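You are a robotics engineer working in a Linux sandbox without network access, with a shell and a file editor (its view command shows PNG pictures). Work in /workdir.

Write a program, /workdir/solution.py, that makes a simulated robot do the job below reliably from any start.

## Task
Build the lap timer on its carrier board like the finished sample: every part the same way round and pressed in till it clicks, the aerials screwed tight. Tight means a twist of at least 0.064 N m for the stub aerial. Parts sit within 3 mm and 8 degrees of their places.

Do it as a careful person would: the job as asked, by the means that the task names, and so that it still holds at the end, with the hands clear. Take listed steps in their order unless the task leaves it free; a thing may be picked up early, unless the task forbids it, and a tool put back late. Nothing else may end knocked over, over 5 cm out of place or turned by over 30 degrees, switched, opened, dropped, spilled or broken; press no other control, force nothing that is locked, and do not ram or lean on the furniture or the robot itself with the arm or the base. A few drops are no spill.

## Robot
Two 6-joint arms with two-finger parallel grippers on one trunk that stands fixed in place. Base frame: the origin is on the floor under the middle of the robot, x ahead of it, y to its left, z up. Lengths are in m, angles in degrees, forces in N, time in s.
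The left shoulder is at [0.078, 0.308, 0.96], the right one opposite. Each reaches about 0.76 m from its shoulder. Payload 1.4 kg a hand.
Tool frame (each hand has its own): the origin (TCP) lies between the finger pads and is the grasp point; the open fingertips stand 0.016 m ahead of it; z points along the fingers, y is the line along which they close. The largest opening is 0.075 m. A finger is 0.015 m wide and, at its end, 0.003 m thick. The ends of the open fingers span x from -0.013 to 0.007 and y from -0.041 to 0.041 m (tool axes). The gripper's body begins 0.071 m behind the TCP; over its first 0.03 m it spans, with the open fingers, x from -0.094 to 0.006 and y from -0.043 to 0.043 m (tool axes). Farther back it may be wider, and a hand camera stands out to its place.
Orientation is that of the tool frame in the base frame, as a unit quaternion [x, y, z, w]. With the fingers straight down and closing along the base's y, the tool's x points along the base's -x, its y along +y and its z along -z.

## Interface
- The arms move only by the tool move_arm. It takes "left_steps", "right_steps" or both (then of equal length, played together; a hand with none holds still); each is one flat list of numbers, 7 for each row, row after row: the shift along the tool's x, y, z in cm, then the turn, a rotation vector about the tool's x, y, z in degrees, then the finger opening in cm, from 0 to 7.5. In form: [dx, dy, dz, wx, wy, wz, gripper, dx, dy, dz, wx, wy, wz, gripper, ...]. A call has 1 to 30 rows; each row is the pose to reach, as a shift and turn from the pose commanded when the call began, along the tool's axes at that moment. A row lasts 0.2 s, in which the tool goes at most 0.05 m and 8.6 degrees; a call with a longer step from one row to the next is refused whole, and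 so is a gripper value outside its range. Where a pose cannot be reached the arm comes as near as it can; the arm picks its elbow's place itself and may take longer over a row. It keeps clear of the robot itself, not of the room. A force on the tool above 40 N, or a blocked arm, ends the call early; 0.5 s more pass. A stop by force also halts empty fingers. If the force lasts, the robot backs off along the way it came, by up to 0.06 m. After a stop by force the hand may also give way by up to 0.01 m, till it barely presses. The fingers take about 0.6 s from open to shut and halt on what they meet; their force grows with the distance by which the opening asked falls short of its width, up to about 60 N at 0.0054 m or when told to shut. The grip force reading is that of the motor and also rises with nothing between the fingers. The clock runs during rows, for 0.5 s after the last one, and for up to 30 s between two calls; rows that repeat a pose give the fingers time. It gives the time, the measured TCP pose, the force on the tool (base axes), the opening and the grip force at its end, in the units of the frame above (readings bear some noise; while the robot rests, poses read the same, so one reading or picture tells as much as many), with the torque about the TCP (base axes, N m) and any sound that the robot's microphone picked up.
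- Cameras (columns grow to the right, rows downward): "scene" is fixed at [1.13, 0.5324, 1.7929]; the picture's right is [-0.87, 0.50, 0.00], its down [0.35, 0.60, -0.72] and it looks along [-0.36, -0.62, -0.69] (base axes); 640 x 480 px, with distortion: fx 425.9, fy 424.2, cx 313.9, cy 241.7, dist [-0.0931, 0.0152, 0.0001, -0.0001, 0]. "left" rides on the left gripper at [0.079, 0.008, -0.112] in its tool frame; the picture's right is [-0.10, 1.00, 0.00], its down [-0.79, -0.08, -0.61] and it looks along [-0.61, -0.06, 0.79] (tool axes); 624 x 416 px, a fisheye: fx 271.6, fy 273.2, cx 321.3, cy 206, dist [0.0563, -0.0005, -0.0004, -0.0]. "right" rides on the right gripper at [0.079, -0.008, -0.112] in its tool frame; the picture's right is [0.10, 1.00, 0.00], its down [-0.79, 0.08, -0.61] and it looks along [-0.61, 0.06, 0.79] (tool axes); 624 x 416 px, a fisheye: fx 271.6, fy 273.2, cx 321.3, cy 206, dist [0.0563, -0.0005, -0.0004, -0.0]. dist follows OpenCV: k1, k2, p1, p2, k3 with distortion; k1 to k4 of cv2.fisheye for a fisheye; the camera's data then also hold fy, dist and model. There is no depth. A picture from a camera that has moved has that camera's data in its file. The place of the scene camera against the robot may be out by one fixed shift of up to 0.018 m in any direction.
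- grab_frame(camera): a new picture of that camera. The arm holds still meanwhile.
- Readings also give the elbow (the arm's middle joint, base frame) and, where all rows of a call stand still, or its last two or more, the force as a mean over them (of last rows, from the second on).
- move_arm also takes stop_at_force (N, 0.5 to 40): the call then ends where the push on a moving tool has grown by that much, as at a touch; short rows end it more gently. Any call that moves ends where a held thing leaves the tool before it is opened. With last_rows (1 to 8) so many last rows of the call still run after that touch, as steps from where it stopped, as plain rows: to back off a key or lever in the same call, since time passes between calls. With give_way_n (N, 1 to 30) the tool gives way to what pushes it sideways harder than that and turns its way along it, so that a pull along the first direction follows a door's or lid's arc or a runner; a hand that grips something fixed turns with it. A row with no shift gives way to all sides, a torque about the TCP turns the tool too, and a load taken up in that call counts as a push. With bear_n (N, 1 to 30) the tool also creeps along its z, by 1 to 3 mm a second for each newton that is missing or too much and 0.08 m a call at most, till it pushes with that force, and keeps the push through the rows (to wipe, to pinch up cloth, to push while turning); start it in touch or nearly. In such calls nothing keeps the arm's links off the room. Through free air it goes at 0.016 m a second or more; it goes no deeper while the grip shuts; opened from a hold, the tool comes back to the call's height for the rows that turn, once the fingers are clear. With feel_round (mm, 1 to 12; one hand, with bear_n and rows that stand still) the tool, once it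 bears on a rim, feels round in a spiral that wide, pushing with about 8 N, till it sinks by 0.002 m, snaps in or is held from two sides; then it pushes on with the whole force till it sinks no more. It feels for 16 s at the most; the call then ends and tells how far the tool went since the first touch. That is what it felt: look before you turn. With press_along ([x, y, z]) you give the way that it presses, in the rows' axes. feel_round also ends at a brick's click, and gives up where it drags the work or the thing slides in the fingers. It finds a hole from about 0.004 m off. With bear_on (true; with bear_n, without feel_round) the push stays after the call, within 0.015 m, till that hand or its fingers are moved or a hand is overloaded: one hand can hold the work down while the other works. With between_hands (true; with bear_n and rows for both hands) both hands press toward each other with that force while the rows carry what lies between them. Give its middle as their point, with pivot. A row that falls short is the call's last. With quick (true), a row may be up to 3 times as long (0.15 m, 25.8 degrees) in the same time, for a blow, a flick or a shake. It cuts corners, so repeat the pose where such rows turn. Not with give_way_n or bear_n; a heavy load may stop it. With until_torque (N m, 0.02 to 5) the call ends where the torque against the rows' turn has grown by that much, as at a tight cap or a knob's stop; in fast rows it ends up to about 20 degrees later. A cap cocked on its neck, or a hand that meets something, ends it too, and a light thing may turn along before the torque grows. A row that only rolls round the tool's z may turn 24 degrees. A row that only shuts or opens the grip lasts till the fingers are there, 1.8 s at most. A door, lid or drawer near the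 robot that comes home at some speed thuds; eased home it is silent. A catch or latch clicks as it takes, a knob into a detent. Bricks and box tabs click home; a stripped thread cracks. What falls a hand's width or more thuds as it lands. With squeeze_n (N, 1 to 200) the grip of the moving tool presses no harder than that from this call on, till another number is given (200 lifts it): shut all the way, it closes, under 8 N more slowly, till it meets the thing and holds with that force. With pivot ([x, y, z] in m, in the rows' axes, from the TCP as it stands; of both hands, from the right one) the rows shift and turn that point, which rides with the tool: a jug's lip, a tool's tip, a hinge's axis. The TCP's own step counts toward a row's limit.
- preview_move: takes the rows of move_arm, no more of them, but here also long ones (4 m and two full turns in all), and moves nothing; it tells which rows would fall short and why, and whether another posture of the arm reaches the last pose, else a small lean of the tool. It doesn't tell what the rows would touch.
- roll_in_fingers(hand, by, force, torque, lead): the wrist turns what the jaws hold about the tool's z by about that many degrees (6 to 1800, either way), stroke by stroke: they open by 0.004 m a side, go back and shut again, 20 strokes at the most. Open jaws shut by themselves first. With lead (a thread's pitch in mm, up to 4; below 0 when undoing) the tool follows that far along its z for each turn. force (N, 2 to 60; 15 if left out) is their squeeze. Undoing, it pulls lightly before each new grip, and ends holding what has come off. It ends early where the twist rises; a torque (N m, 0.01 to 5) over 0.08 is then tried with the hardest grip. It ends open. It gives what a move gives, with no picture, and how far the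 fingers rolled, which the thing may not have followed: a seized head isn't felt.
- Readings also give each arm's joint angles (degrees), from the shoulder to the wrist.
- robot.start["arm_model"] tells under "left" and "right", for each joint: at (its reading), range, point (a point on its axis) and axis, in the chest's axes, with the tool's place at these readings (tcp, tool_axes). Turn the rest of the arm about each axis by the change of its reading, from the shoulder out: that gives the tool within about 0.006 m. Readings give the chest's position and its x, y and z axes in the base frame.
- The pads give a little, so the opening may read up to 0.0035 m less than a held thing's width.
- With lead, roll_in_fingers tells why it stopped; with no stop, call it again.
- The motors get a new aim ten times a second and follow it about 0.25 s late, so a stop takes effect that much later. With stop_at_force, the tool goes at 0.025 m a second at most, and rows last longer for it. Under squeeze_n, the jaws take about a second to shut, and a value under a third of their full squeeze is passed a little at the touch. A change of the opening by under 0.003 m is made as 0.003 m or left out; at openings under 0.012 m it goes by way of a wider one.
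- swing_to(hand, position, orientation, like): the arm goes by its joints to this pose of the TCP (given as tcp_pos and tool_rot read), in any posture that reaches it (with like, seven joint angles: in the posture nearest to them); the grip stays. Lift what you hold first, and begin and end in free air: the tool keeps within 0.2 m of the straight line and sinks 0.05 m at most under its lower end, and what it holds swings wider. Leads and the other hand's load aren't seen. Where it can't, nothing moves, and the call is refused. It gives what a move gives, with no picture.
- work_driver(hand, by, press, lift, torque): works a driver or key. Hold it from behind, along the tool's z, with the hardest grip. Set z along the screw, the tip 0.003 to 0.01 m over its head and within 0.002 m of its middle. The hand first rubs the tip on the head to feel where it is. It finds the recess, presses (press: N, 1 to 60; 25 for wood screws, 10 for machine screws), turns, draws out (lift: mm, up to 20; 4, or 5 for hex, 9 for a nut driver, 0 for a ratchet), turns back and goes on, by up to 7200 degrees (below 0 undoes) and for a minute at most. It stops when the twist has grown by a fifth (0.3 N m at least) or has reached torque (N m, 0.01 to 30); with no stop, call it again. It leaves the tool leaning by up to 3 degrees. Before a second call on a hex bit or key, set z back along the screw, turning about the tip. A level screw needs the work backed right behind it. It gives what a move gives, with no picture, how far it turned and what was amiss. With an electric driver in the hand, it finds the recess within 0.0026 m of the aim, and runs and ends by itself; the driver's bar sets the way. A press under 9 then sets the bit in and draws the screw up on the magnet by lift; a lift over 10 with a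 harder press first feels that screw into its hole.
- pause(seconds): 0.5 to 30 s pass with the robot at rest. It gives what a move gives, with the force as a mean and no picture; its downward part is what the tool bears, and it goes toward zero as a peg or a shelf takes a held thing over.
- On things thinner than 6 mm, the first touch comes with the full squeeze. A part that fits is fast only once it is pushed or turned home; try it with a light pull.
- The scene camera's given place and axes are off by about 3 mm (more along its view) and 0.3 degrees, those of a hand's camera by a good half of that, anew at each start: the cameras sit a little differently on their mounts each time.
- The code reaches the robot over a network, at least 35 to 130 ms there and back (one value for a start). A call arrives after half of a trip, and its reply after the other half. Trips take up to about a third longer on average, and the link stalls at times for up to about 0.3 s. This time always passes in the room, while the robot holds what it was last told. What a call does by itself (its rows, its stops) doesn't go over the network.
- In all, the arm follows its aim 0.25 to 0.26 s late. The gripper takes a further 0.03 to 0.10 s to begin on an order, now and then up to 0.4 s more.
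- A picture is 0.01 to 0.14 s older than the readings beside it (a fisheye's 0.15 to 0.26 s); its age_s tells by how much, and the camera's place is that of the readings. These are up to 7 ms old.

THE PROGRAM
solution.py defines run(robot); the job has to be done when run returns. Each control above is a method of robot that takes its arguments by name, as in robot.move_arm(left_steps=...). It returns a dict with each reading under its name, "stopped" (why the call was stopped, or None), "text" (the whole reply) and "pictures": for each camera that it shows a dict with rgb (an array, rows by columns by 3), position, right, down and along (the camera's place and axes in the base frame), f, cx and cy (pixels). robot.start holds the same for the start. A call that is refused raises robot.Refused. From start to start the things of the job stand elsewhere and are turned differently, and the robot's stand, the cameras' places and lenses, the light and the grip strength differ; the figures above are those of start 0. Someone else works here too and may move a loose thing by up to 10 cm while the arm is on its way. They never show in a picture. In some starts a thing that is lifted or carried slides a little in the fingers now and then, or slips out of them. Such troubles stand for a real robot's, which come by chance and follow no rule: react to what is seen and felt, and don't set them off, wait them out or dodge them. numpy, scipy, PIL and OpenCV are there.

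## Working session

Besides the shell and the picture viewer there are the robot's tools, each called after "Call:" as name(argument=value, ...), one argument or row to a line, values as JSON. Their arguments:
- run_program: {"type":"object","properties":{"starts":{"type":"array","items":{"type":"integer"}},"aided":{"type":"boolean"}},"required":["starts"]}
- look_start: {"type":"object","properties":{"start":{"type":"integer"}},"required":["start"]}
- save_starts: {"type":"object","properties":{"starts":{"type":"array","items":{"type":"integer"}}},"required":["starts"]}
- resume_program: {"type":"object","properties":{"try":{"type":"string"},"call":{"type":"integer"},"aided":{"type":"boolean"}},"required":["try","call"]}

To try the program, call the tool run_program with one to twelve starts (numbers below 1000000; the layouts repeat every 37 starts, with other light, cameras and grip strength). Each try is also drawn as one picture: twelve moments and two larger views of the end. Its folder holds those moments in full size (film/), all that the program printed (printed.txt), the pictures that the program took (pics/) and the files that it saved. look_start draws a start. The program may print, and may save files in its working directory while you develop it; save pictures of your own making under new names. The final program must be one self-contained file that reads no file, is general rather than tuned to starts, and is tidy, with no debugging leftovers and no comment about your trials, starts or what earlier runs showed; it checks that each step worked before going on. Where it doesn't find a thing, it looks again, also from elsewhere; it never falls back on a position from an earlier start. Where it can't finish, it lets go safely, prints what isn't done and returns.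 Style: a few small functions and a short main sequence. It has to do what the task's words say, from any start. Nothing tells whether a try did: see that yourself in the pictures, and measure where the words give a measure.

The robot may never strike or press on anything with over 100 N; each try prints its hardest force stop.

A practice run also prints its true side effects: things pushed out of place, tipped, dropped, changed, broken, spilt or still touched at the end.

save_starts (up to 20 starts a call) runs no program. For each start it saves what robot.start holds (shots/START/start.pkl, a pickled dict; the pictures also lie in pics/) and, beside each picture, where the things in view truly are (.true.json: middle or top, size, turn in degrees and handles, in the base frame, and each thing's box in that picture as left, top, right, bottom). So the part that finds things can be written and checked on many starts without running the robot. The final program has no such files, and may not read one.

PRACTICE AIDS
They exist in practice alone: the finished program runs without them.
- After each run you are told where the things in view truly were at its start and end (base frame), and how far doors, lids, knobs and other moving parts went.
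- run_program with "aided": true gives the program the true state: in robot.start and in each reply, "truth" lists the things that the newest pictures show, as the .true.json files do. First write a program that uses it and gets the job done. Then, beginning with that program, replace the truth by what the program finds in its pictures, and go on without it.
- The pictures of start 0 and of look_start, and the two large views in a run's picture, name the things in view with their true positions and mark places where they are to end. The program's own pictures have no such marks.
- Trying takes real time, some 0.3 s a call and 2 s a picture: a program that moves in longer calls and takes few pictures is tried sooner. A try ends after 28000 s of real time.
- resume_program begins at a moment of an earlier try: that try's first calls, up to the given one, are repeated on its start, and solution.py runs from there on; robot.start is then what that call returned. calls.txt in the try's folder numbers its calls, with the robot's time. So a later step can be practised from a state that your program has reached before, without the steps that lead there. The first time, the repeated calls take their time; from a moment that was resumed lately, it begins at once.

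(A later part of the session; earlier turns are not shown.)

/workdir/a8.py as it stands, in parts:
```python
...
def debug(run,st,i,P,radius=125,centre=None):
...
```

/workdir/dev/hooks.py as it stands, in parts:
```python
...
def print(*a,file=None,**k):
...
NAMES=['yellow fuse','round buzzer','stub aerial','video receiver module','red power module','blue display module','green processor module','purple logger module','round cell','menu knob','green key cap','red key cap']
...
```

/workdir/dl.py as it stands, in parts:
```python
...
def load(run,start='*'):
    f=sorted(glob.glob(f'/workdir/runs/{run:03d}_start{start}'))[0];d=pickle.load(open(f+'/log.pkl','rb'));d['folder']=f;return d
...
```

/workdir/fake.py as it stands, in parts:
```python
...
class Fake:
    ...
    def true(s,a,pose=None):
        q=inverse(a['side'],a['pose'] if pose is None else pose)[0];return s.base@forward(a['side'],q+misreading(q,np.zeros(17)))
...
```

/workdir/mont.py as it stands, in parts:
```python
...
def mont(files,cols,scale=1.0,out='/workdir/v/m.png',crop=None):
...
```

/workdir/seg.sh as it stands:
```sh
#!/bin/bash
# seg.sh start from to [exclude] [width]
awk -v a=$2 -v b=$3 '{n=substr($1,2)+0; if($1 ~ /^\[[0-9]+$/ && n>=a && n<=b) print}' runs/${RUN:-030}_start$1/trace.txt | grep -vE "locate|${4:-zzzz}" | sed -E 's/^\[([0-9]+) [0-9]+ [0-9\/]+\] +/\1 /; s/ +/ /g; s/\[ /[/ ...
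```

```bash
cd /workdir; export OMP_NUM_THREADS=1 OPENBLAS_NUM_THREADS=1; echo == 723; RUN=034 ./seg.sh 723 605 684 "locate" 190 | head -60; RUN=034 ./seg.sh 723 1177 1201 "locate|lower" 190; echo == 720; RUN=034 ./seg.sh 720 881 1000 "locate|lower" 190 | head -70; grep -n "green key" runs/034_start713/trace.txt | grep -v locate | head -8 | cut -c1-250
```

```text
== 723
605 INSTALL stub aerial [58. 81. 5.9]
608 scan v122 [103.2 171.6 -4.8] ['stub aerial [103.6 167.5 -3.6] yaw -76 tilt 93 q0.44', 'green key cap [65.3 184.6 4.1] yaw -6 tilt 0 q0.64']
608 take stub aerial [103.6 167.5 -3.6] yaw -76 tilt 93 q0.44 left p-1 y101 l-37 cost 80.6
610 lower 12 0 [0.3 0.2 -1.9] lag [-0.3 6.5 -10.6 8. -0.4 1.2]
612 lower 26 0 [-3. 1. -4.3] lag [-0.3 5.4 -2.2 6.6 0.9 -1.1]
613 lower 26 0 [-1.1 1.7 -4.1] lag [-1.1 8. -0. 5.6 2.4 -1.2]
614 ABANDON w0.0 [95.9 158.3 16.5]
617 TROUBLE the hand does not hold the stub aerial squarely 
619 scan v124 [101.2 163.5 1.9] ['stub aerial [112.7 172.4 -6.9] yaw -67 tilt 93 q0.38', 'green key cap [59.7 193.7 4.2] yaw 24 tilt 0 q0.66']
619 DRAG stub aerial [112.7 172.4 -6.9] yaw -67 tilt 93 q0.38 left p48 y0 l-0 [-18.8 -6.8 0. ]
621 lower 12 0 [1.7 1.5 -0.9] lag [-1.1 8.3 -15. 7.2 0.2 -1.5]
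623 lower 26 0 [-2.5 -0.1 -1.3] lag [-0.9 1.3 0.4 1.7 -0.4 1.3]
624 lower 26 0 [-0.5 -0.6 -2.6] lag [-0.2 5.9 -4.6 4.9 -0.8 -1.8]
628 TROUBLE the stub aerial lay badly and was dragged aside 
630 scan v126 [91.8 159.8 -3.2] ['green key cap [62.9 184.1 4.2] yaw -5 tilt 0 q0.50']
632 scan v127 [91.8 159.8 -3.2] ['stub aeri', 'green key']
632 TROUBLE the stub aerial is not where it was 
634 scan v128 [106.6 174.9 -6.3] ['stub aerial [105.6 170. -3.4] yaw -71 tilt 93 q0.40', 'green key cap [80.3 181.3 -5.8] yaw -6 tilt 0 q0.52']
634 take stub aerial [105.6 170. -3.4] yaw -71 tilt 93 q0.40 left p3 y106 l-39 cost 88.4
636 lower 12 0 [0.5 -1.2 0.3] lag [0.3 0.9 -1.6 -1.2 -2.2 -1.3]
638 lower 26 0 [-1. 3.1 -4.5] lag [-2.2 3.5 0.9 -2.3 -2.5 -2.8]
639 lower 26 0 [-1. -0.6 -3.8] lag [-1. 8.8 -3.1 0.8 -0.3 -2.9]
640 ABANDON w0.0 [105.3 161.9 19.2]
643 TROUBLE the hand does not hold the stub aerial squarely 
645 scan v130 [109.1 166.6 -1.5] ['stub aerial [110.7 173.5 -1.2] yaw -72 tilt 92 q0.49', 'green key cap [84.3 182. -5.8] yaw -24 tilt 0 q0.52']
645 take stub aerial [110.7 173.5 -1.2] yaw -72 tilt 92 q0.49 left p-2 y107 l-39 cost 50.9
647 lower 12 0 [-0.2 1.6 -0.1] lag [-1.4 -1.6 3. -1.5 0. -4.7]
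649 lower 26 0 [0.1 -0.7 -1.8] lag [-0.1 -1. 7. -7. 2.5 -0.5]
650 ABANDON w0.0 [111.2 151.8 17.5]
653 TROUBLE the hand does not hold the stub aerial squarely 
655 scan v132 [112.9 176.1 2.2] ['stub aerial [124.1 170.5 -5.9] yaw -68 tilt 89 q0.53', 'green key cap [83.6 194.7 -4. ] yaw 137 tilt 90 q0.30']
655 TROUBLE the stub aerial cannot be reached where it lies 
657 scan v133 [124.1 170.5 -5.9] ['green key cap [75.1 165.2 -5.8] yaw -14 tilt 0 q0.55']
659 scan v134 [124.1 170.5 -5.9] ['green key', 'stub aeri']
659 TROUBLE the stub aerial is not where it was 
661 scan v135 [119.7 164.5 -5.3] ['green key cap [81. 180.2 -5.9] yaw 3 tilt 0 q0.63', 'stub aerial [122.4 163.7 -4. ] yaw 106 tilt 92 q0.41']
661 TROUBLE the stub aerial cannot be reached where it lies 
663 scan v136 [122.4 163.7 -4. ] ['stub aerial [118.7 172.5 -4.2] yaw -73 tilt 87 q0.40', 'green key cap [62.4 184.5 4.6] yaw -3 tilt 0 q0.56']
663 take stub aerial [118.7 172.5 -4.2] yaw -73 tilt 87 q0.40 left p-3 y110 l-40 cost 95.2
665 lower 12 0 [0.5 0.6 -0.3] lag [-0.9 3.8 -7.8 5.2 -1.1 -0.4]
667 lower 26 0 [-0.8 2.7 -4.2] lag [-2.6 7.2 -7.7 5.8 0.6 -3.4]
668 lower 26 0 [0.6 -1.7 -3.1] lag [-0.6 13. -15. 6.8 1.7 1.6]
671 <move_arm> {'stopped': 'stopped in row 3 (left hand): the held thing left the tool'}
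673 FREE True 6.4
674 ABANDON w0.0 [116.5 154.1 34.5]
677 TROUBLE the hand does not hold the stub aerial squarely 
679 scan v138 [123.7 156.1 -5.2] []
681 scan v139 [123.7 156.1 -5.2] ['green key']
681 TROUBLE the stub aerial is not where it was 
681 SEARCH stub aerial 10
683 scan v140 [-1.4 20.5 0. ] ['menu knob [-33.5 25.7 9.8] yaw 99 tilt 91 q0.30']
1177 INSTALL stub aerial [58. 81. 5.9]
1177 SEARCH stub aerial 1
1180 scan v252 [-110. 260. 0.] []
1182 scan v253 [-110. 145. 0.] ['stub aeri']
1184 scan v254 [12.3 103.4 7.9] []
1186 scan v255 [12.3 103.4 7.9] ['stub aeri']
1186 TROUBLE the stub aerial is not where it was 
1188 scan v256 [121.5 166.2 -6.5] []
1190 scan v257 [121.5 166.2 -6.5] ['stub aeri']
1190 TROUBLE the stub aerial is not where it was 
1192 scan v258 [118. 167.4 -2. ] ['stub aerial [123.6 165. -5.2] yaw 103 tilt 92 q0.36']
1192 TROUBLE the stub aerial cannot be reached where it lies 
1194 scan v259 [123.6 165. -5.2] ['stub aerial [126.1 164.1 -5.6] yaw 103 tilt 92 q0.40']
1194 TROUBLE the stub aerial cannot be reached where it lies 
1196 scan v260 [126.1 164.1 -5.6] ['stub aerial [125.3 170.4 -4.4] yaw -115 tilt 73 q0.44']
1196 TROUBLE the stub aerial cannot be reached where it lies 
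1198 scan v261 [125.3 170.4 -4.4] []
1200 scan v262 [125.3 170.4 -4.4] []
1200 TROUBLE the stub aerial is not where it was 
1200 SEARCH stub aerial 7
== 720
881 INSTALL video receiver [30. -27. 0.]
884 scan v169 [-138.3 -216.6 1.9] ['video receiver [-138.2 -215.9 0.9] yaw 0 tilt 0 q0.60', 'processor [-133.4 -289.1 1.7] yaw 5 tilt 4 q0.78']
884 take video receiver [-138.2 -215.9 0.9] yaw 0 tilt 0 q0.60 right p40 y0 l-0 cost 4.5
891 FREE True 10.5
893 taken w22.9 slip [-0.5 0.3 -1.3 0. 1.3 0.2]
893 goal SEAT ('p40 y3 l0', 'slack 14')
896 AT [-0.9 1.1 13.3 -4.6 -8.8 -1.6] raw [1.4 1.1 12.8 -4.8 -9.5 -1.6] slip [-0.4 0.2 -1.6 -0.1 2. 0.2] m0.81 
899 CARRIER [-20.1 7.1 0. 0. 0. 4.7]
899 ON [-2.5 1.6 5.9 -3.6 -8.3 -0.1] raw [2. 1.8 4.9 -3.5 -8.3 -0.1] slip [-1.9 0.6 0.5 -0. 2. 0.2] m0.75 want z8.9
903 HOOKED [-1. 1.] [-0. -0.] [4.2 5.3 2.4 1.2 -0.7 -0.2] lean 9 elbow 58
904 AT [-2.3 7.7 4.3 1.4 -0.4 1.4] raw [-2.2 7.7 4.2 1.4 0.3 1.2] slip [-1.6 -0.2 0.2 -0.1 1.4 0. ] m0.77 
906 FREE True 10.4
912 ON [-4.5 -3.5 6.4 4.1 -7.9 -0.1] raw [-0.5 -3.2 5.5 4.2 -8.1 -0.1] slip [-2.7 0.6 3.1 -0. 2.3 -0.1] m0.76 want z8.9
916 HOOKED [-1. -1.] [-1.8 -0.1] [-2. -1.4 2.7 0.1 0.2 -0.3] lean 9 elbow 53
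917 PUSH 21 False [-1.6 0.1 3.9 -0.2 0.8 0.1]
918 PUSH 28 False [-1.2 0.3 3.9 -0.1 0.3 0.2]
919 AT [-0.8 1.5 5.7 0. -0.4 0.2] raw [-0.5 1.5 5.6 0. -0.8 0.1] slip [-1.1 0.5 3.5 -0.1 2.7 -0.2] m0.68 
921 FREE True 8.5
924 AT [-7.5 3. 12.5 -4. -10.4 0.2] raw [-6. 3.1 12.3 -4.1 -12.8 0.4] slip [-1.9 0.8 3.1 -0.1 5.2 -0. ] m0.85 
927 ON [-4.5 2.5 8. -3.9 -9.7 0.2] raw [-0.3 2.7 7. -3.8 -11.4 0.2] slip [-3.5 1.5 6.1 -0. 6.9 -0.1] m0.84 want z8.9
931 HOOKED [-1. 1.] [1.8 0.1] [0.2 -0.1 4.4 -0.1 0.4 -0.1] lean 9 elbow 33
932 PUSH 21 False [0.1 -1. 7.1 -0. -0.1 -0.2]
933 <move_arm> {'stopped': 'stopped in row 17 (right hand): the arm was blocked'}
935 PUSH 28 False [4.5 4.1 10.7 1. 0.4 0.5]
936 AT [1.7 3.3 10. 1.2 0.7 1.8] raw [2.4 3.3 9.8 1.3 -0.5 1.8] slip [-3.3 1.6 5.3 0.1 8.2 -0.1] m0.85 
938 FREE False -3.9
941 FASTEN right p40 y5 l0 [-8.7 0. 17.5] 0 slack 18
946 PUSH 30 False [0.9 1.7 7. 0.1 -0.3 0.1]
951 SITS False [2.7 5.1 4.9]
951 REVIEW False
953 scan v183 [14.5 -19.1 12.6] ['video receiver [20.6 -16.5 7.3] yaw 13 tilt 0 q0.39']
953 DRAG video receiver [20.6 -16.5 7.3] yaw 13 tilt 0 q0.39 left p48 y-20 l-0 [-34.6 20. 0. ]
963 TROUBLE the video receiver lay badly and was dragged aside 
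966 scan v185 [-12.4 1.2 7.3] []
968 scan v186 [-12.4 1.2 7.3] ['video rec']
968 TROUBLE the video receiver is not where it was 
970 scan v187 [-130.6 -110. -4.5] ['video receiver [-131.8 -110.2 -4.4] yaw 142 tilt 0 q0.88']
970 take video receiver [-131.8 -110.2 -4.4] yaw 142 tilt 0 q0.88 right p-0 y-38 l-0 cost 17.2
977 FREE True 10.7
979 taken w22.9 slip [1.2 -0.3 -1. -0.1 0.1 0.1]
979 goal stage (([-93. , -386. , -5.6]), 'p0 y90 l0', 'slack 23')
987 scan v190 [-93. -386. 1.9] ['logger [-145.2 -398.9 -4.9] yaw -136 tilt 21 q0.49', 'video receiver [-92.4 -389.4 1.1] yaw -91 tilt 0 q0.77']
987 take video receiver [-92.4 -389.4 1.1] yaw -91 tilt 0 q0.77 right p35 y-91 l-0 cost 9.4
994 FREE True 10.3
996 taken w22.9 slip [0.8 -0.2 -0.1 0. -0.4 -0.3]
996 goal SEAT ('p35 y5 l0', 'slack 8')
130:[42 87 392/64]  scan v18 [ 10. 230.   0.] ['cell', 'cell', 'stub aeri', 'red key c', 'green key']
652:[780 1508 3716/302]  scan v151 [ 36.7 203.    5.6] ['cell', 'stub aeri', 'red key c', 'green key']
1120:[1322 2555 6398/454] INSTALL green key cap [-50.  -61.    4.8]
1129:[1326 2563 6413/458] TROUBLE the green key cap is not where it was 
1130:[1326 2563 6413/458]  SEARCH green key cap 1
1288:[1365 2654 6573/493] TROUBLE no loose green key cap was found 
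1549:[1579 3059 7416/579] INSTALL green key cap [-50.  -61.    4.8]
1550:[1579 3059 7416/579]  SEARCH green key cap 1
```

```bash
cd /workdir; export OMP_NUM_THREADS=1 OPENBLAS_NUM_THREADS=1; cat pv.py; RUN=34 python pv.py 713:42 713:780 713:1324 713:1326 713:1328 713:1330 713:1370 713:1372 713:1590; cp v/m.png v/m1.png; RUN=34 python pv.py 738:712 738:714 738:716 738:718 738:720 720:953 720:966 720:968 720:1471; cp v/m.png v/m2.png; RUN=034 ./seg.sh 738 708 745 "lower" 150;  RUN=034 ./seg.sh 720 1126 1172 "lower" 150 | grep -v "\[\]"; RUN=034 ./seg.sh 720 1444 1477 "lower" 150 | grep -v "\[\]"
```

```text
"""pv.py start:call ... : the hand camera pictures nearest after these calls"""
from dl import *
import sys,os
ims=[];D={}
for a in sys.argv[1:]:
    s,n=a.split(':');d=D.setdefault(s,None) or load(int(os.environ.get('RUN',30)),s);D[s]=d
    i=next(i for i,v in enumerate(d['views']) if v['n']>=int(n));v=view(d,i);im=v.rgb[:,:,::-1].copy()
    if not os.environ.get('FULL'): im=cv2.resize(im[0:280,112:532],None,fx=1,fy=1)
    cv2.putText(im,f"{s}:{d['views'][i]['n']} v{i} {d['views'][i]['arm']} {np.round(v.joints).astype(int)}",(2,12),0,.42,(255,255,0),1);ims.append(im)
c=3 if not os.environ.get('FULL') else 2
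ims+=[0*ims[0]]*(-len(ims)%c);cv2.imwrite('v/m.png',np.vstack([np.hstack(ims[i:i+c]) for i in range(0,len(ims),c)]))
708 INSTALL stub aerial [58. 81. 5.9]
708 SEARCH stub aerial 0
711 scan v137 [-4.6 -287.6 0. ] ['processor [-34. -291.9 1.7] yaw -0 tilt 1 q0.76']
713 scan v138 [-3. -309.2 0. ] ['processor [-33.7 -291.3 1.7] yaw 0 tilt 1 q0.64']
715 scan v139 [-188.3 -167.8 0. ] ['video receiver [-159.4 -209.2 -4.2] yaw 76 tilt 1 q0.91']
718 scan v140 [-105.9 7.1 0. ] ['menu knob [-106.8 7. -3.8] yaw 32 tilt 1 q0.76', 'red key cap [-105.4 57. -6.2] yaw 24 tilt 0 q0.92']
720 scan v141 [-110. 260. 0.] ['cell', 'cell']
722 scan v142 [-110. 145. 0.] ['cell', 'green key', 'red key c']
724 scan v143 [10. 260. 0.] ['cell']
726 scan v144 [-110. 375. 0.] []
728 scan v145 [10. 145. 0.] []
730 scan v146 [10. 375. 0.] ['cell']
732 scan v147 [-110. 30. 0.] ['logger', 'menu knob', 'green key', 'red key c']
734 scan v148 [10. 30. 0.] ['stub aeri']
736 scan v149 [-38.3 -81.2 6.3] []
738 scan v150 [-38.3 -81.2 6.3] ['logger', 'menu knob', 'video rec']
738 TROUBLE the stub aerial is not where it was 
738 SEARCH stub aerial 1
740 scan v151 [10. -85. 0.] ['video rec', 'green key']
742 scan v152 [-110. -85. 0.] ['logger', 'menu knob', 'video rec']
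744 scan v153 [10. 30. 0.] []
1126 INSTALL video receiver [30. 81. 0.]
1126 SEARCH video receiver 0
1129 scan v217 [10. 30. 0.] ['menu knob']
1135 scan v219 [-110. 30. 0.] ['menu knob', 'red key c', 'green key']
1138 scan v220 [-110. -85. 0.] ['menu knob', 'red key c']
1141 scan v221 [10. 145. 0.] ['cell', 'green key']
1143 scan v222 [-110. 145. 0.] ['green key']
1146 scan v223 [10. -200. 0.] ['power mod']
1148 scan v224 [-110. -200. 0.] ['processor', 'power mod']
1151 scan v225 [10. 260. 0.] ['cell', 'green key']
1153 scan v226 [-110. 260. 0.] ['cell', 'green key']
1156 scan v227 [10. -315. 0.] ['power mod']
1158 scan v228 [-110. -315. 0.] ['processor', 'logger']
1163 scan v230 [-110. 375. 0.] ['cell']
1168 scan v232 [-110. -430. 0.] ['logger', 'display']
1172 scan v234 [-110. -545. 0.] ['display']
1172 TROUBLE no loose video receiver was found 
1172 INSTALL power module [-10. -93. 0.]
1444 INSTALL video receiver [30. 81. 0.]
1444 SEARCH video receiver 1
1466 scan v296 [10. -85. 0.] ['video rec']
1471 scan v298 [31.2 7. 7.3] ['video rec', 'video rec']
1471 TROUBLE the video receiver is not where it was 
1476 TROUBLE the video receiver is not where it was 
1476 INSTALL video receiver [30. 81. 0.]
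1477 RESULT Not done: video receiver 
1477 END 345 MB
```

View /workdir/v/m1.png

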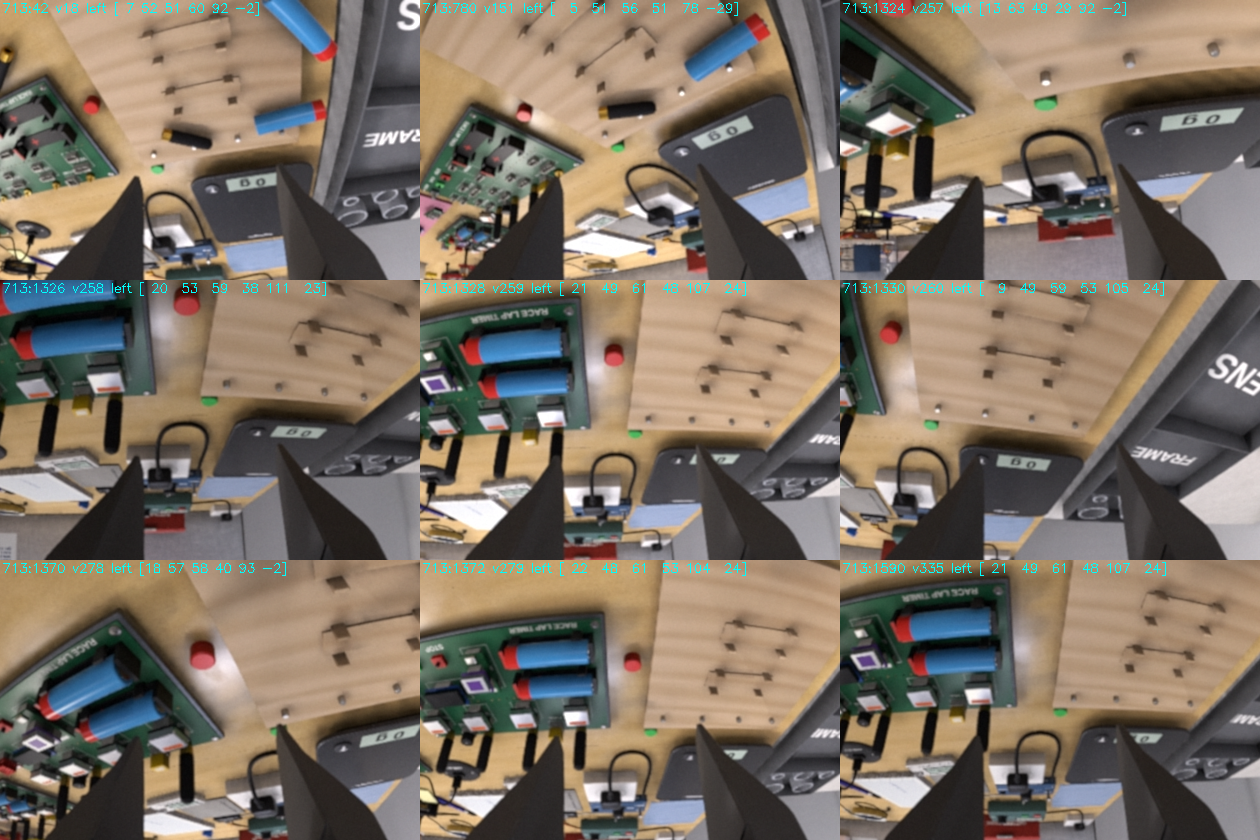

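View /workdir/v/m2.png

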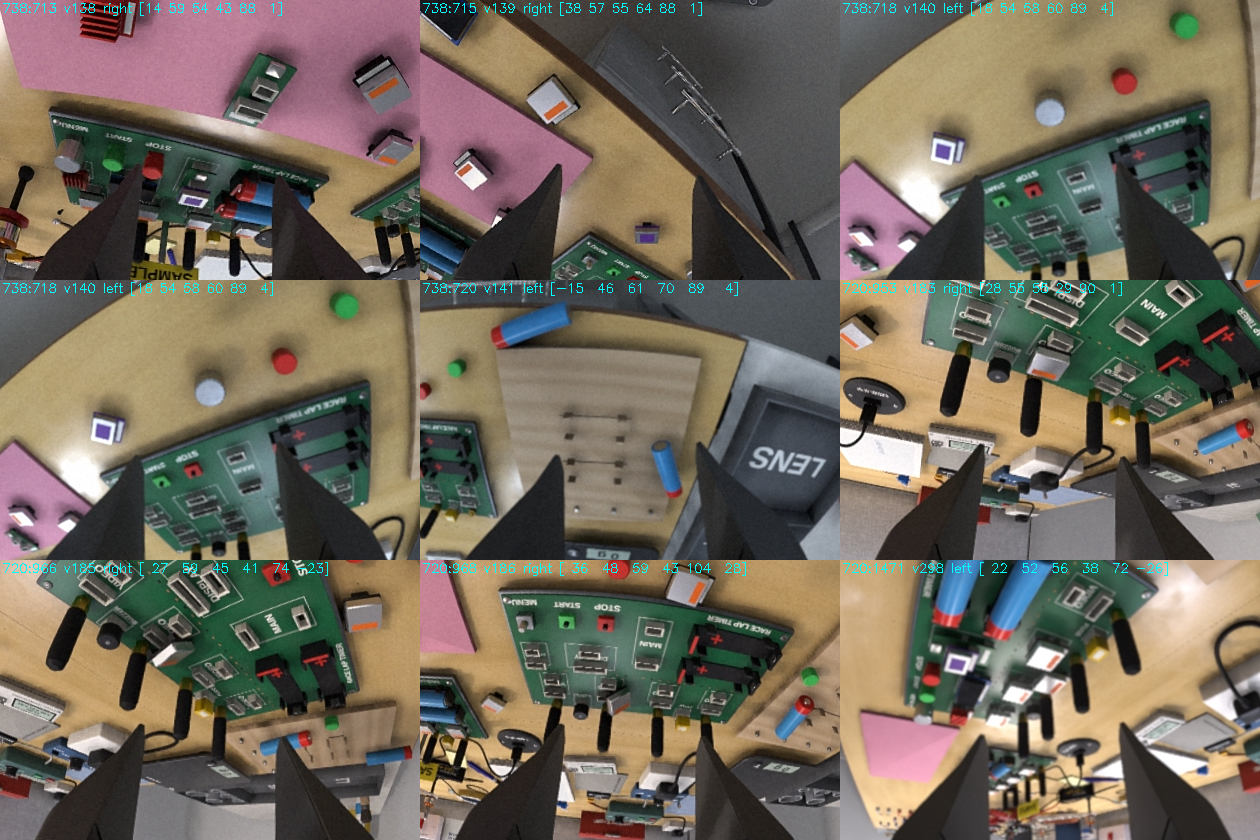

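```bash
cd /workdir; export OMP_NUM_THREADS=1 OPENBLAS_NUM_THREADS=1; cat a8.py | head -40; cat z4.py | head -20; cat dl.py | head -50; grep -n "TRAY =\|LEDGE =\|TABLE =\|^BENCH\|BIN =\|SCALE =" -A1 src/b_models.py | cut -c1-200; RUN=34 python pv.py 738:36 738:38 738:40 738:724 738:726 738:730 723:608 723:619 723:1192
```

```text
from dl import *
import sys,lib
def debug(run,st,i,P,radius=125,centre=None):
    d=load(run,st);b=bench_of(d,i);V=view(d,i);V.information=d['views'][i]['information'];P=np.array(P,float)
    S=Scan(b,V);kinds=[k for k in KINDS if b.seats_left(k)]
    S.patch(P);G=sorted((g for k in kinds for g in S.guesses(k)),key=lambda g:-g[0])
    print('==',st,i,'dist %.0f'%norm(origin(V.camera)-P),'info',V.information is not None)
    for g in G[:6]:
        s,p=S.polish(*g[1:]);q=p.quality;m=b.refine(V,p,3);print('  %s rough %.0f score %.0f q %.2f m %.2f'%(p.kind.name,g[0],s,q,m),p.middle,'up %.1f'%p.pose[2,2])
    ims=[close(V,P,40,200)]
    for a in (S.thing,S.known):
        W=View(np.repeat((a*255).astype(np.uint8)[...,None],3,2),V.lens,V.camera,V.mount,V.opening,V.joints);ims.append(close(W,P,40,200))
    return ims
if __name__=='__main__':
    mont(debug(29,511,112,[69,-145,-5])+debug(29,511,122,[69,-145,-5])+debug(29,511,124,[69,-145,-5])+debug(29,511,5,[69,-145,-5])+debug(29,493,33,[79,163,-6])+debug(29,493,31,[79,163,-6])+debug(29,493,18,[79,163,-6]),6)
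from a8 import *
ims=debug(33,653,28,[80,-161,-6])+debug(33,653,30,[80,-161,-6])+debug(33,653,5,[80,-161,-6])+debug(33,649,151,[103,168,-5])
mont(ims,6)
from lib import *
import pickle,glob,json,common_dev
from mont import mont
np.set_printoptions(precision=2,suppress=True,linewidth=170,legacy='1.25')
_L={}
def lens_of(folder,arm):
    if (folder,arm) not in _L:
        j=json.load(open(sorted(glob.glob(f'{folder}/pics/*_{arm}.json'))[0]));j['rgb']=np.zeros((416,624,3));_L[folder,arm]=Lens(j)
    return _L[folder,arm]
def load(run,start='*'):
    f=sorted(glob.glob(f'/workdir/runs/{run:03d}_start{start}'))[0];d=pickle.load(open(f+'/log.pkl','rb'));d['folder']=f;return d
def view(d,i):
    v=d['views'][i];f=d['folder'];fs=sorted(x for x in glob.glob(f+'/pics/*.png') if '/000_' not in x)
    fs.sort(key=lambda x:int(x.split('/')[-1].split('_')[0]))
    return View(cv2.imread(fs[i-len(d['views'])] if i>=0 else fs[i])[:,:,::-1].copy(),lens_of(f,v['arm']),v['camera'],v['mount'],v['opening'],v['joints'])
def ortho(v,x0,x1,y0,y1,z,res,grid=0):
    X,Y=np.meshgrid(np.arange(x1,x0,-res),np.arange(y1,y0,-res),indexing='ij')
    uv=v.pixel(np.stack([X,Y,0*X+z],-1)).astype(F32);im=cv2.remap(v.rgb[:,:,::-1].copy(),uv,None,cv2.INTER_CUBIC)
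    if grid:
        for x in np.arange(np.ceil(x0/grid)*grid,x1,grid):
            for y in np.arange(np.ceil(y0/grid)*grid,y1,grid): cv2.circle(im,(int((y1-y)/res),int((x1-x)/res)),2 if x%100==0 and y%100==0 else 1,(255,255,0),-1)
    return im
def close(v,P,half=25,size=150):
    z=np.array(P,float)-origin(v.camera);z/=norm(z);x=np.cross(z,[0,0,1]);x/=norm(x);y=np.cross(z,x);k=np.linspace(-half,half,size)
    uv=v.pixel(P+k[None,:,None]*x+k[:,None,None]*y).astype(F32);return cv2.remap(v.rgb[:,:,::-1].copy(),uv,None,cv2.INTER_CUBIC)
def drawn(v,bodies,alpha=1):
    w=np.s_[0:416,0:624];D=Drawing(v.lens,[(s,inv(v.camera)@p) for s,p in bodies],w);R=mean4(D.colours[D.face]);a=mean4((D.face>0).astype(F32))[...,None]
    return View(np.clip(R if alpha==1 else v.rgb*(1-a*alpha)+R*a*alpha,0,255).astype(np.uint8),v.lens,v.camera,v.mount,v.opening,v.joints)
class FakeRobot:
    Refused=ValueError
    def swing_to(s,**k): raise ValueError
    def __init__(s,d):
        st=int(d['folder'].split('start')[-1]);s.start=common_dev.start(st%37)
def rig_of(d):
    rig=Rig(FakeRobot(d));rig.base=d['base']
    for a in rig.arms: a.errors=np.r_[d['errors'][a.name],0,0][:17];a.tcp_sightings=d['tcp'][a.name];rig.sightings[a]=list(d['sightings'][a.name])
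    return rig
NAMES={'video receiver module':RECEIVER,'green processor module':PROCESSOR,'purple logger module':LOGGER,'blue display module':DISPLAY,'red power module':POWER,'round buzzer':BUZZER,'yellow fuse':FUSE,'round cell':CELL,'stub aerial':AERIAL,'red key cap':STOP_CAP,'green key cap':START_CAP,'menu knob':KNOB}
def centre_of(v):
    c=v.camera;r=(c@turn('x',19))[:3,2];return origin(c)-origin(c)[2]*r/r[2]
def parts_of(L): return [Part(KINDS[k],*p) for k,*p in L]
FURN=height_map([TABLE,LEDGE,*FIXTURES])
def bench_of(d,i):
    v=d['views'][i];b=Bench.__new__(Bench);b.loose,b.fitted=parts_of(v['loose']),parts_of(v['fitted']);P=lambda x:x if np.ndim(x)>1 else at(*x);b.missed=[];b.drags=[];b.tray=moved(P(v['tray']),TRAY);b.carrier=v.get('carrier',np.eye(4));b.failures=[];b.furniture=FURN;b.mat=moved(P(v.get('mat',(0,0,0))),MAT);b.rig=type('R',(),{})();b.update();return b
def fitpics(d,fits,half=22,size=130):
    ims=[]
    for f in fits:
        v=view(d,f['view']);k=KINDS[f['kind']];m=put(f['pose'],[0,0,k.size[2]/2]);b=bench_of(d,f['view']);h=half*max(k.size)/24 if half<30 else half
        im=np.vstack([close(v,m,h,size),close(drawn(v,[(k.solids,f['pose']),(b.board(),b.carrier),(v.hand[:4],v.tool)]),m,h,size)])
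        cv2.putText(im,f"{d['folder'].split('start')[-1]}.{f['view']} m{f['match']:.2f}",(1,10),0,.38,(255,255,0),1);ims.append(im)
9:BENCH = -11.6
10-ROWS = (-81, -27, 27, 81)
--
135:TABLE = box(20.5, -176, 400, 1050, -32, BENCH, (90, 60, 45), WOOD)
136:LEDGE = box(20.5, 449, 400, 200, -50, -32, SLATE)  # the lower table at the bench's left end
137-MAT = [box(-77.5, -290, 128, 280, BENCH, BENCH + 6, PINK)]
138:TRAY = kit_tray()
139-SAMPLE = moved(at(97.4, -300.2, -1.5), CARRIER + [s for k in KINDS for seat in k.seats for s in moved(seat, k.solids)])
--
142:BIN = box(60, 450, 394, 146, -32, -2, DARK)
143-FIXTURES = SAMPLE + SIGN + [SCALE, DRONE, BIN]
```

View /workdir/v/m.png

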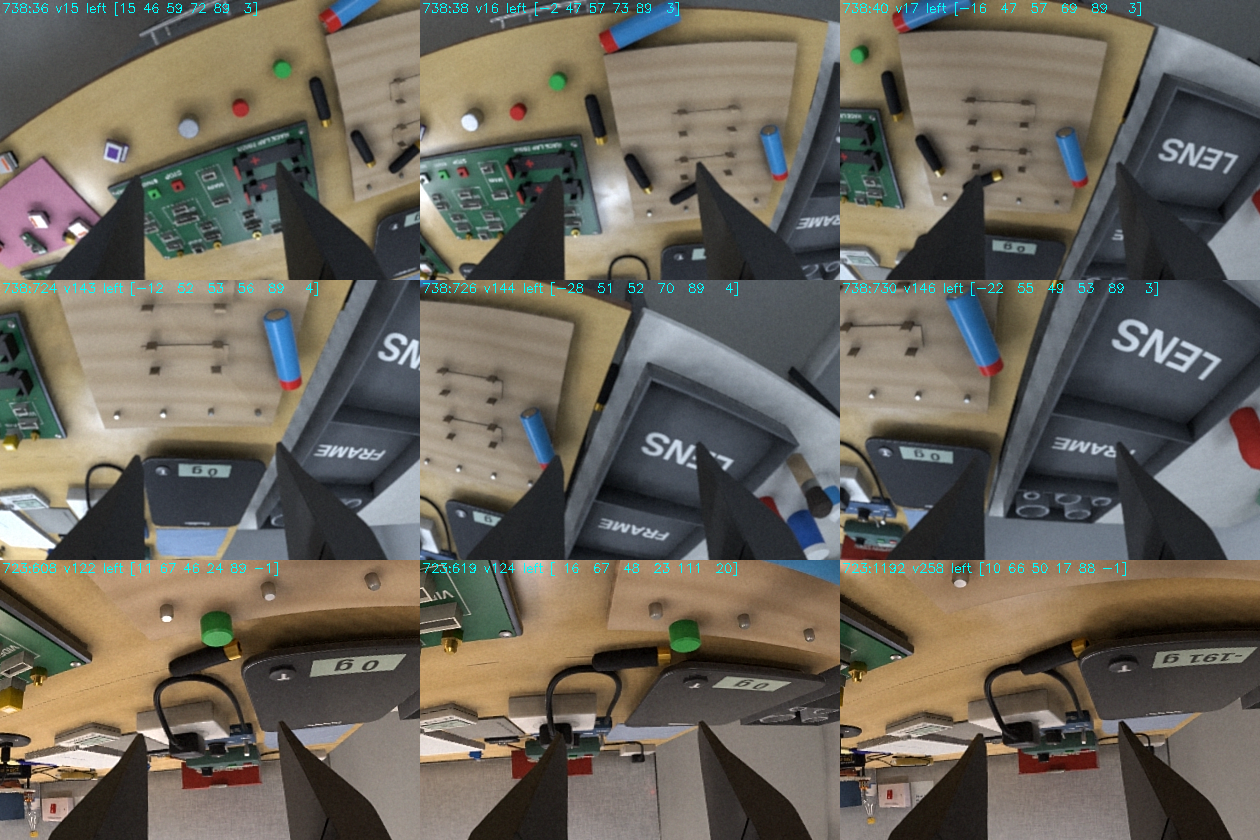

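```bash
cd /workdir; export OMP_NUM_THREADS=1 OPENBLAS_NUM_THREADS=1; cat > y1.py <<'E'
from a8 import *
import json
for st in range(37):
    T=json.load(open(glob.glob(f'shots/{st}/pics/*scene*.true.json')[0]));T=T['things'] if isinstance(T,dict) and 'things' in T else T
    for t in T:
        c=t.get('centre') or t.get('middle')
        if c and t['name'] in NAMES and (c[2]<.76 or c[0]>.672): print(st,t['name'],c)
ims=debug(34,713,257,[71,160,-6])+debug(34,713,258,[71,160,-6])+debug(34,713,259,[71,160,-6])+debug(34,713,260,[71,160,-6])+debug(34,713,18,[71,160,-6])+debug(34,738,144,[-96,358,-27])
mont(ims,6)
E
timeout 100 python y1.py; sed -n 125,145p src/b_models.py; grep -n "def kit_tray" -A14 src/b_models.py
```

```text
14 video receiver module [0.709, -0.101, 0.768]
16 round cell [0.674, 0.259, 0.778]
20 stub aerial [0.703, 0.169, 0.766]
23 round cell [0.685, 0.289, 0.769]
24 yellow fuse [0.68, -0.161, 0.766]
27 round cell [0.435, 0.469, 0.749]
35 stub aerial [0.498, 0.506, 0.743]
== 713 257 dist 174 info True
  green key cap rough 9 score 13 q 0.15 m 0.48 [ 81.08 159.38  -6.08] up 1.0
  green key cap rough 7 score 14 q 0.17 m 0.52 [ 83.71 159.35  -4.27] up 0.0
  green key cap rough 7 score 14 q 0.17 m 0.52 [ 83.79 159.41  -4.26] up -0.0
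  menu knob rough 0 score -12 q -0.08 m -0.02 [ 39.89 166.88   9.06] up -0.0
  menu knob rough 0 score -31 q -0.16 m 0.36 [ 48.39 171.64  10.55] up 0.0
  red key cap rough 0 score -43 q -0.63 m 0.05 [ 50.17 168.05   7.78] up 0.0
== 713 258 dist 243 info True
  green key cap rough 14 score 17 q 0.19 m 0.52 [ 79.48 159.63  -6.1 ] up 1.0
  green key cap rough 11 score 17 q 0.20 m 0.62 [ 83.47 159.76  -4.35] up 0.0
  green key cap rough 11 score 17 q 0.20 m 0.63 [ 83.41 159.93  -4.35] up -0.0
  menu knob rough 3 score -5 q -0.03 m -0.06 [ 52.24 155.6    8.19] up 0.0
  menu knob rough 3 score -5 q -0.04 m 0.16 [ 50.93 154.75   8.14] up -0.0
  menu knob rough 1 score -13 q -0.07 m 0.28 [ 50.72 158.25   9.27] up 0.0
== 713 259 dist 286 info True
  green key cap rough 14 score 16 q 0.18 m 0.25 [ 78.75 158.81  -6.15] up 1.0
  green key cap rough 11 score 17 q 0.25 m 0.62 [ 79.51 157.95  -4.24] up -0.0
  green key cap rough 11 score 17 q 0.25 m 0.62 [ 79.51 157.96  -4.24] up 0.0
  menu knob rough 3 score -4 q -0.03 m -0.04 [ 52.23 156.4    8.18] up 0.0
  menu knob rough 3 score -4 q -0.03 m 0.13 [ 51.64 154.93   8.14] up -0.0
  menu knob rough 1 score -12 q -0.06 m 0.30 [ 51.62 158.93   9.09] up 0.0
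== 713 260 dist 286 info False
  green key cap rough 34 score 6 q 0.07 m 0.47 [ 60.96 160.14   3.98] up 1.0
  green key cap rough 24 score -1 q -0.01 m 0.68 [ 54.41 162.61   5.7 ] up -0.0
  green key cap rough 24 score -1 q -0.01 m 0.54 [ 55.13 162.75   5.71] up 0.0
  red key cap rough 7 score -17 q -0.18 m 0.16 [ 57.03 161.21   3.75] up 1.0
  menu knob rough 7 score -2 q -0.02 m 0.12 [ 42.68 162.55  10.16] up 0.0
  menu knob rough 7 score -2 q -0.02 m 0.37 [ 65.59 161.36   8.37] up 0.0
== 713 18 dist 310 info True
  green key cap rough 32 score 32 q 0.49 m 0.84 [ 67.89 159.99  -6.11] up 1.0
  green key cap rough 23 score 31 q 0.48 m 0.72 [ 58.21 165.28   5.75] up -0.0
  green key cap rough 23 score 31 q 0.48 m 0.69 [ 57.89 165.35   5.74] up 0.0
  menu knob rough 8 score 1 q 0.00 m 0.44 [ 63.4  163.43   8.24] up -0.0
  menu knob rough 8 score 1 q 0.00 m 0.44 [ 63.13 163.1    8.24] up 0.0
  red key cap rough 7 score 7 q 0.10 m 0.30 [ 67.9  159.96  -6.11] up 1.0
== 738 144 dist 266 info False
  stub aerial rough 69 score 66 q 0.25 m 0.82 [-98.87 359.55 -25.67] up -0.0
  video receiver rough 53 score 68 q 0.33 m 0.81 [-109.99  361.5   -20.06] up 0.0
  video receiver rough 50 score 64 q 0.31 m 0.84 [-112.48  361.35  -17.97] up 0.1
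  video receiver rough 48 score 58 q 0.27 m 0.83 [-113.3   361.4   -17.89] up 0.1
  video receiver rough 48 score 66 q 0.29 m 0.74 [-110.31  358.48  -20.01] up -0.2
  stub aerial rough 47 score 41 q 0.15 m 0.57 [-101.39  360.16  -25.71] up -0.0

def kit_tray():
    solids = [box(-38, 234, 203, 168, 0, 10, PLANK)] + [rod(42, y, 5, 0, 16, SILVER) for y in (168, 212, 256, 300)]
    for x in (-16, -68):
        solids += [box(x, 234, 18.5, 64, 0, 12, PLANK)]
        solids += [box(x + a, 234 + b, 2.6, 8, 0, 21, PLANK) for a in (10.7, -10.7) for b in (24, -24)]
    return moved(at(z=BENCH), solids)


CARRIER = carrier()
TABLE = box(20.5, -176, 400, 1050, -32, BENCH, (90, 60, 45), WOOD)
LEDGE = box(20.5, 449, 400, 200, -50, -32, SLATE)  # the lower table at the bench's left end
MAT = [box(-77.5, -290, 128, 280, BENCH, BENCH + 6, PINK)]
TRAY = kit_tray()
SAMPLE = moved(at(97.4, -300.2, -1.5), CARRIER + [s for k in KINDS for seat in k.seats for s in moved(seat, k.solids)])
SIGN = [rod(168, -143, 72, BENCH, 2, DARK), box(170, -143, 30, 110, BENCH, 130, DARK)]
SCALE, DRONE = box(183, 261, 172, 152, BENCH, 6, DARK), box(200, -520, 190, 170, BENCH, 90, DARK)
BIN = box(60, 450, 394, 146, -32, -2, DARK)
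FIXTURES = SAMPLE + SIGN + [SCALE, DRONE, BIN]

# Cross-sections of a finger from tip to root: tool z, front x, back x, thickness.
126:def kit_tray():
127-    solids = [box(-38, 234, 203, 168, 0, 10, PLANK)] + [rod(42, y, 5, 0, 16, SILVER) for y in (168, 212, 256, 300)]
128-    for x in (-16, -68):
129-        solids += [box(x, 234, 18.5, 64, 0, 12, PLANK)]
130-        solids += [box(x + a, 234 + b, 2.6, 8, 0, 21, PLANK) for a in (10.7, -10.7) for b in (24, -24)]
131-    return moved(at(z=BENCH), solids)
132-
133-
134-CARRIER = carrier()
135-TABLE = box(20.5, -176, 400, 1050, -32, BENCH, (90, 60, 45), WOOD)
136-LEDGE = box(20.5, 449, 400, 200, -50, -32, SLATE)  # the lower table at the bench's left end
137-MAT = [box(-77.5, -290, 128, 280, BENCH, BENCH + 6, PINK)]
138-TRAY = kit_tray()
139-SAMPLE = moved(at(97.4, -300.2, -1.5), CARRIER + [s for k in KINDS for seat in k.seats for s in moved(seat, k.solids)])
140-SIGN = [rod(168, -143, 72, BENCH, 2, DARK), box(170, -143, 30, 110, BENCH, 130, DARK)]
```

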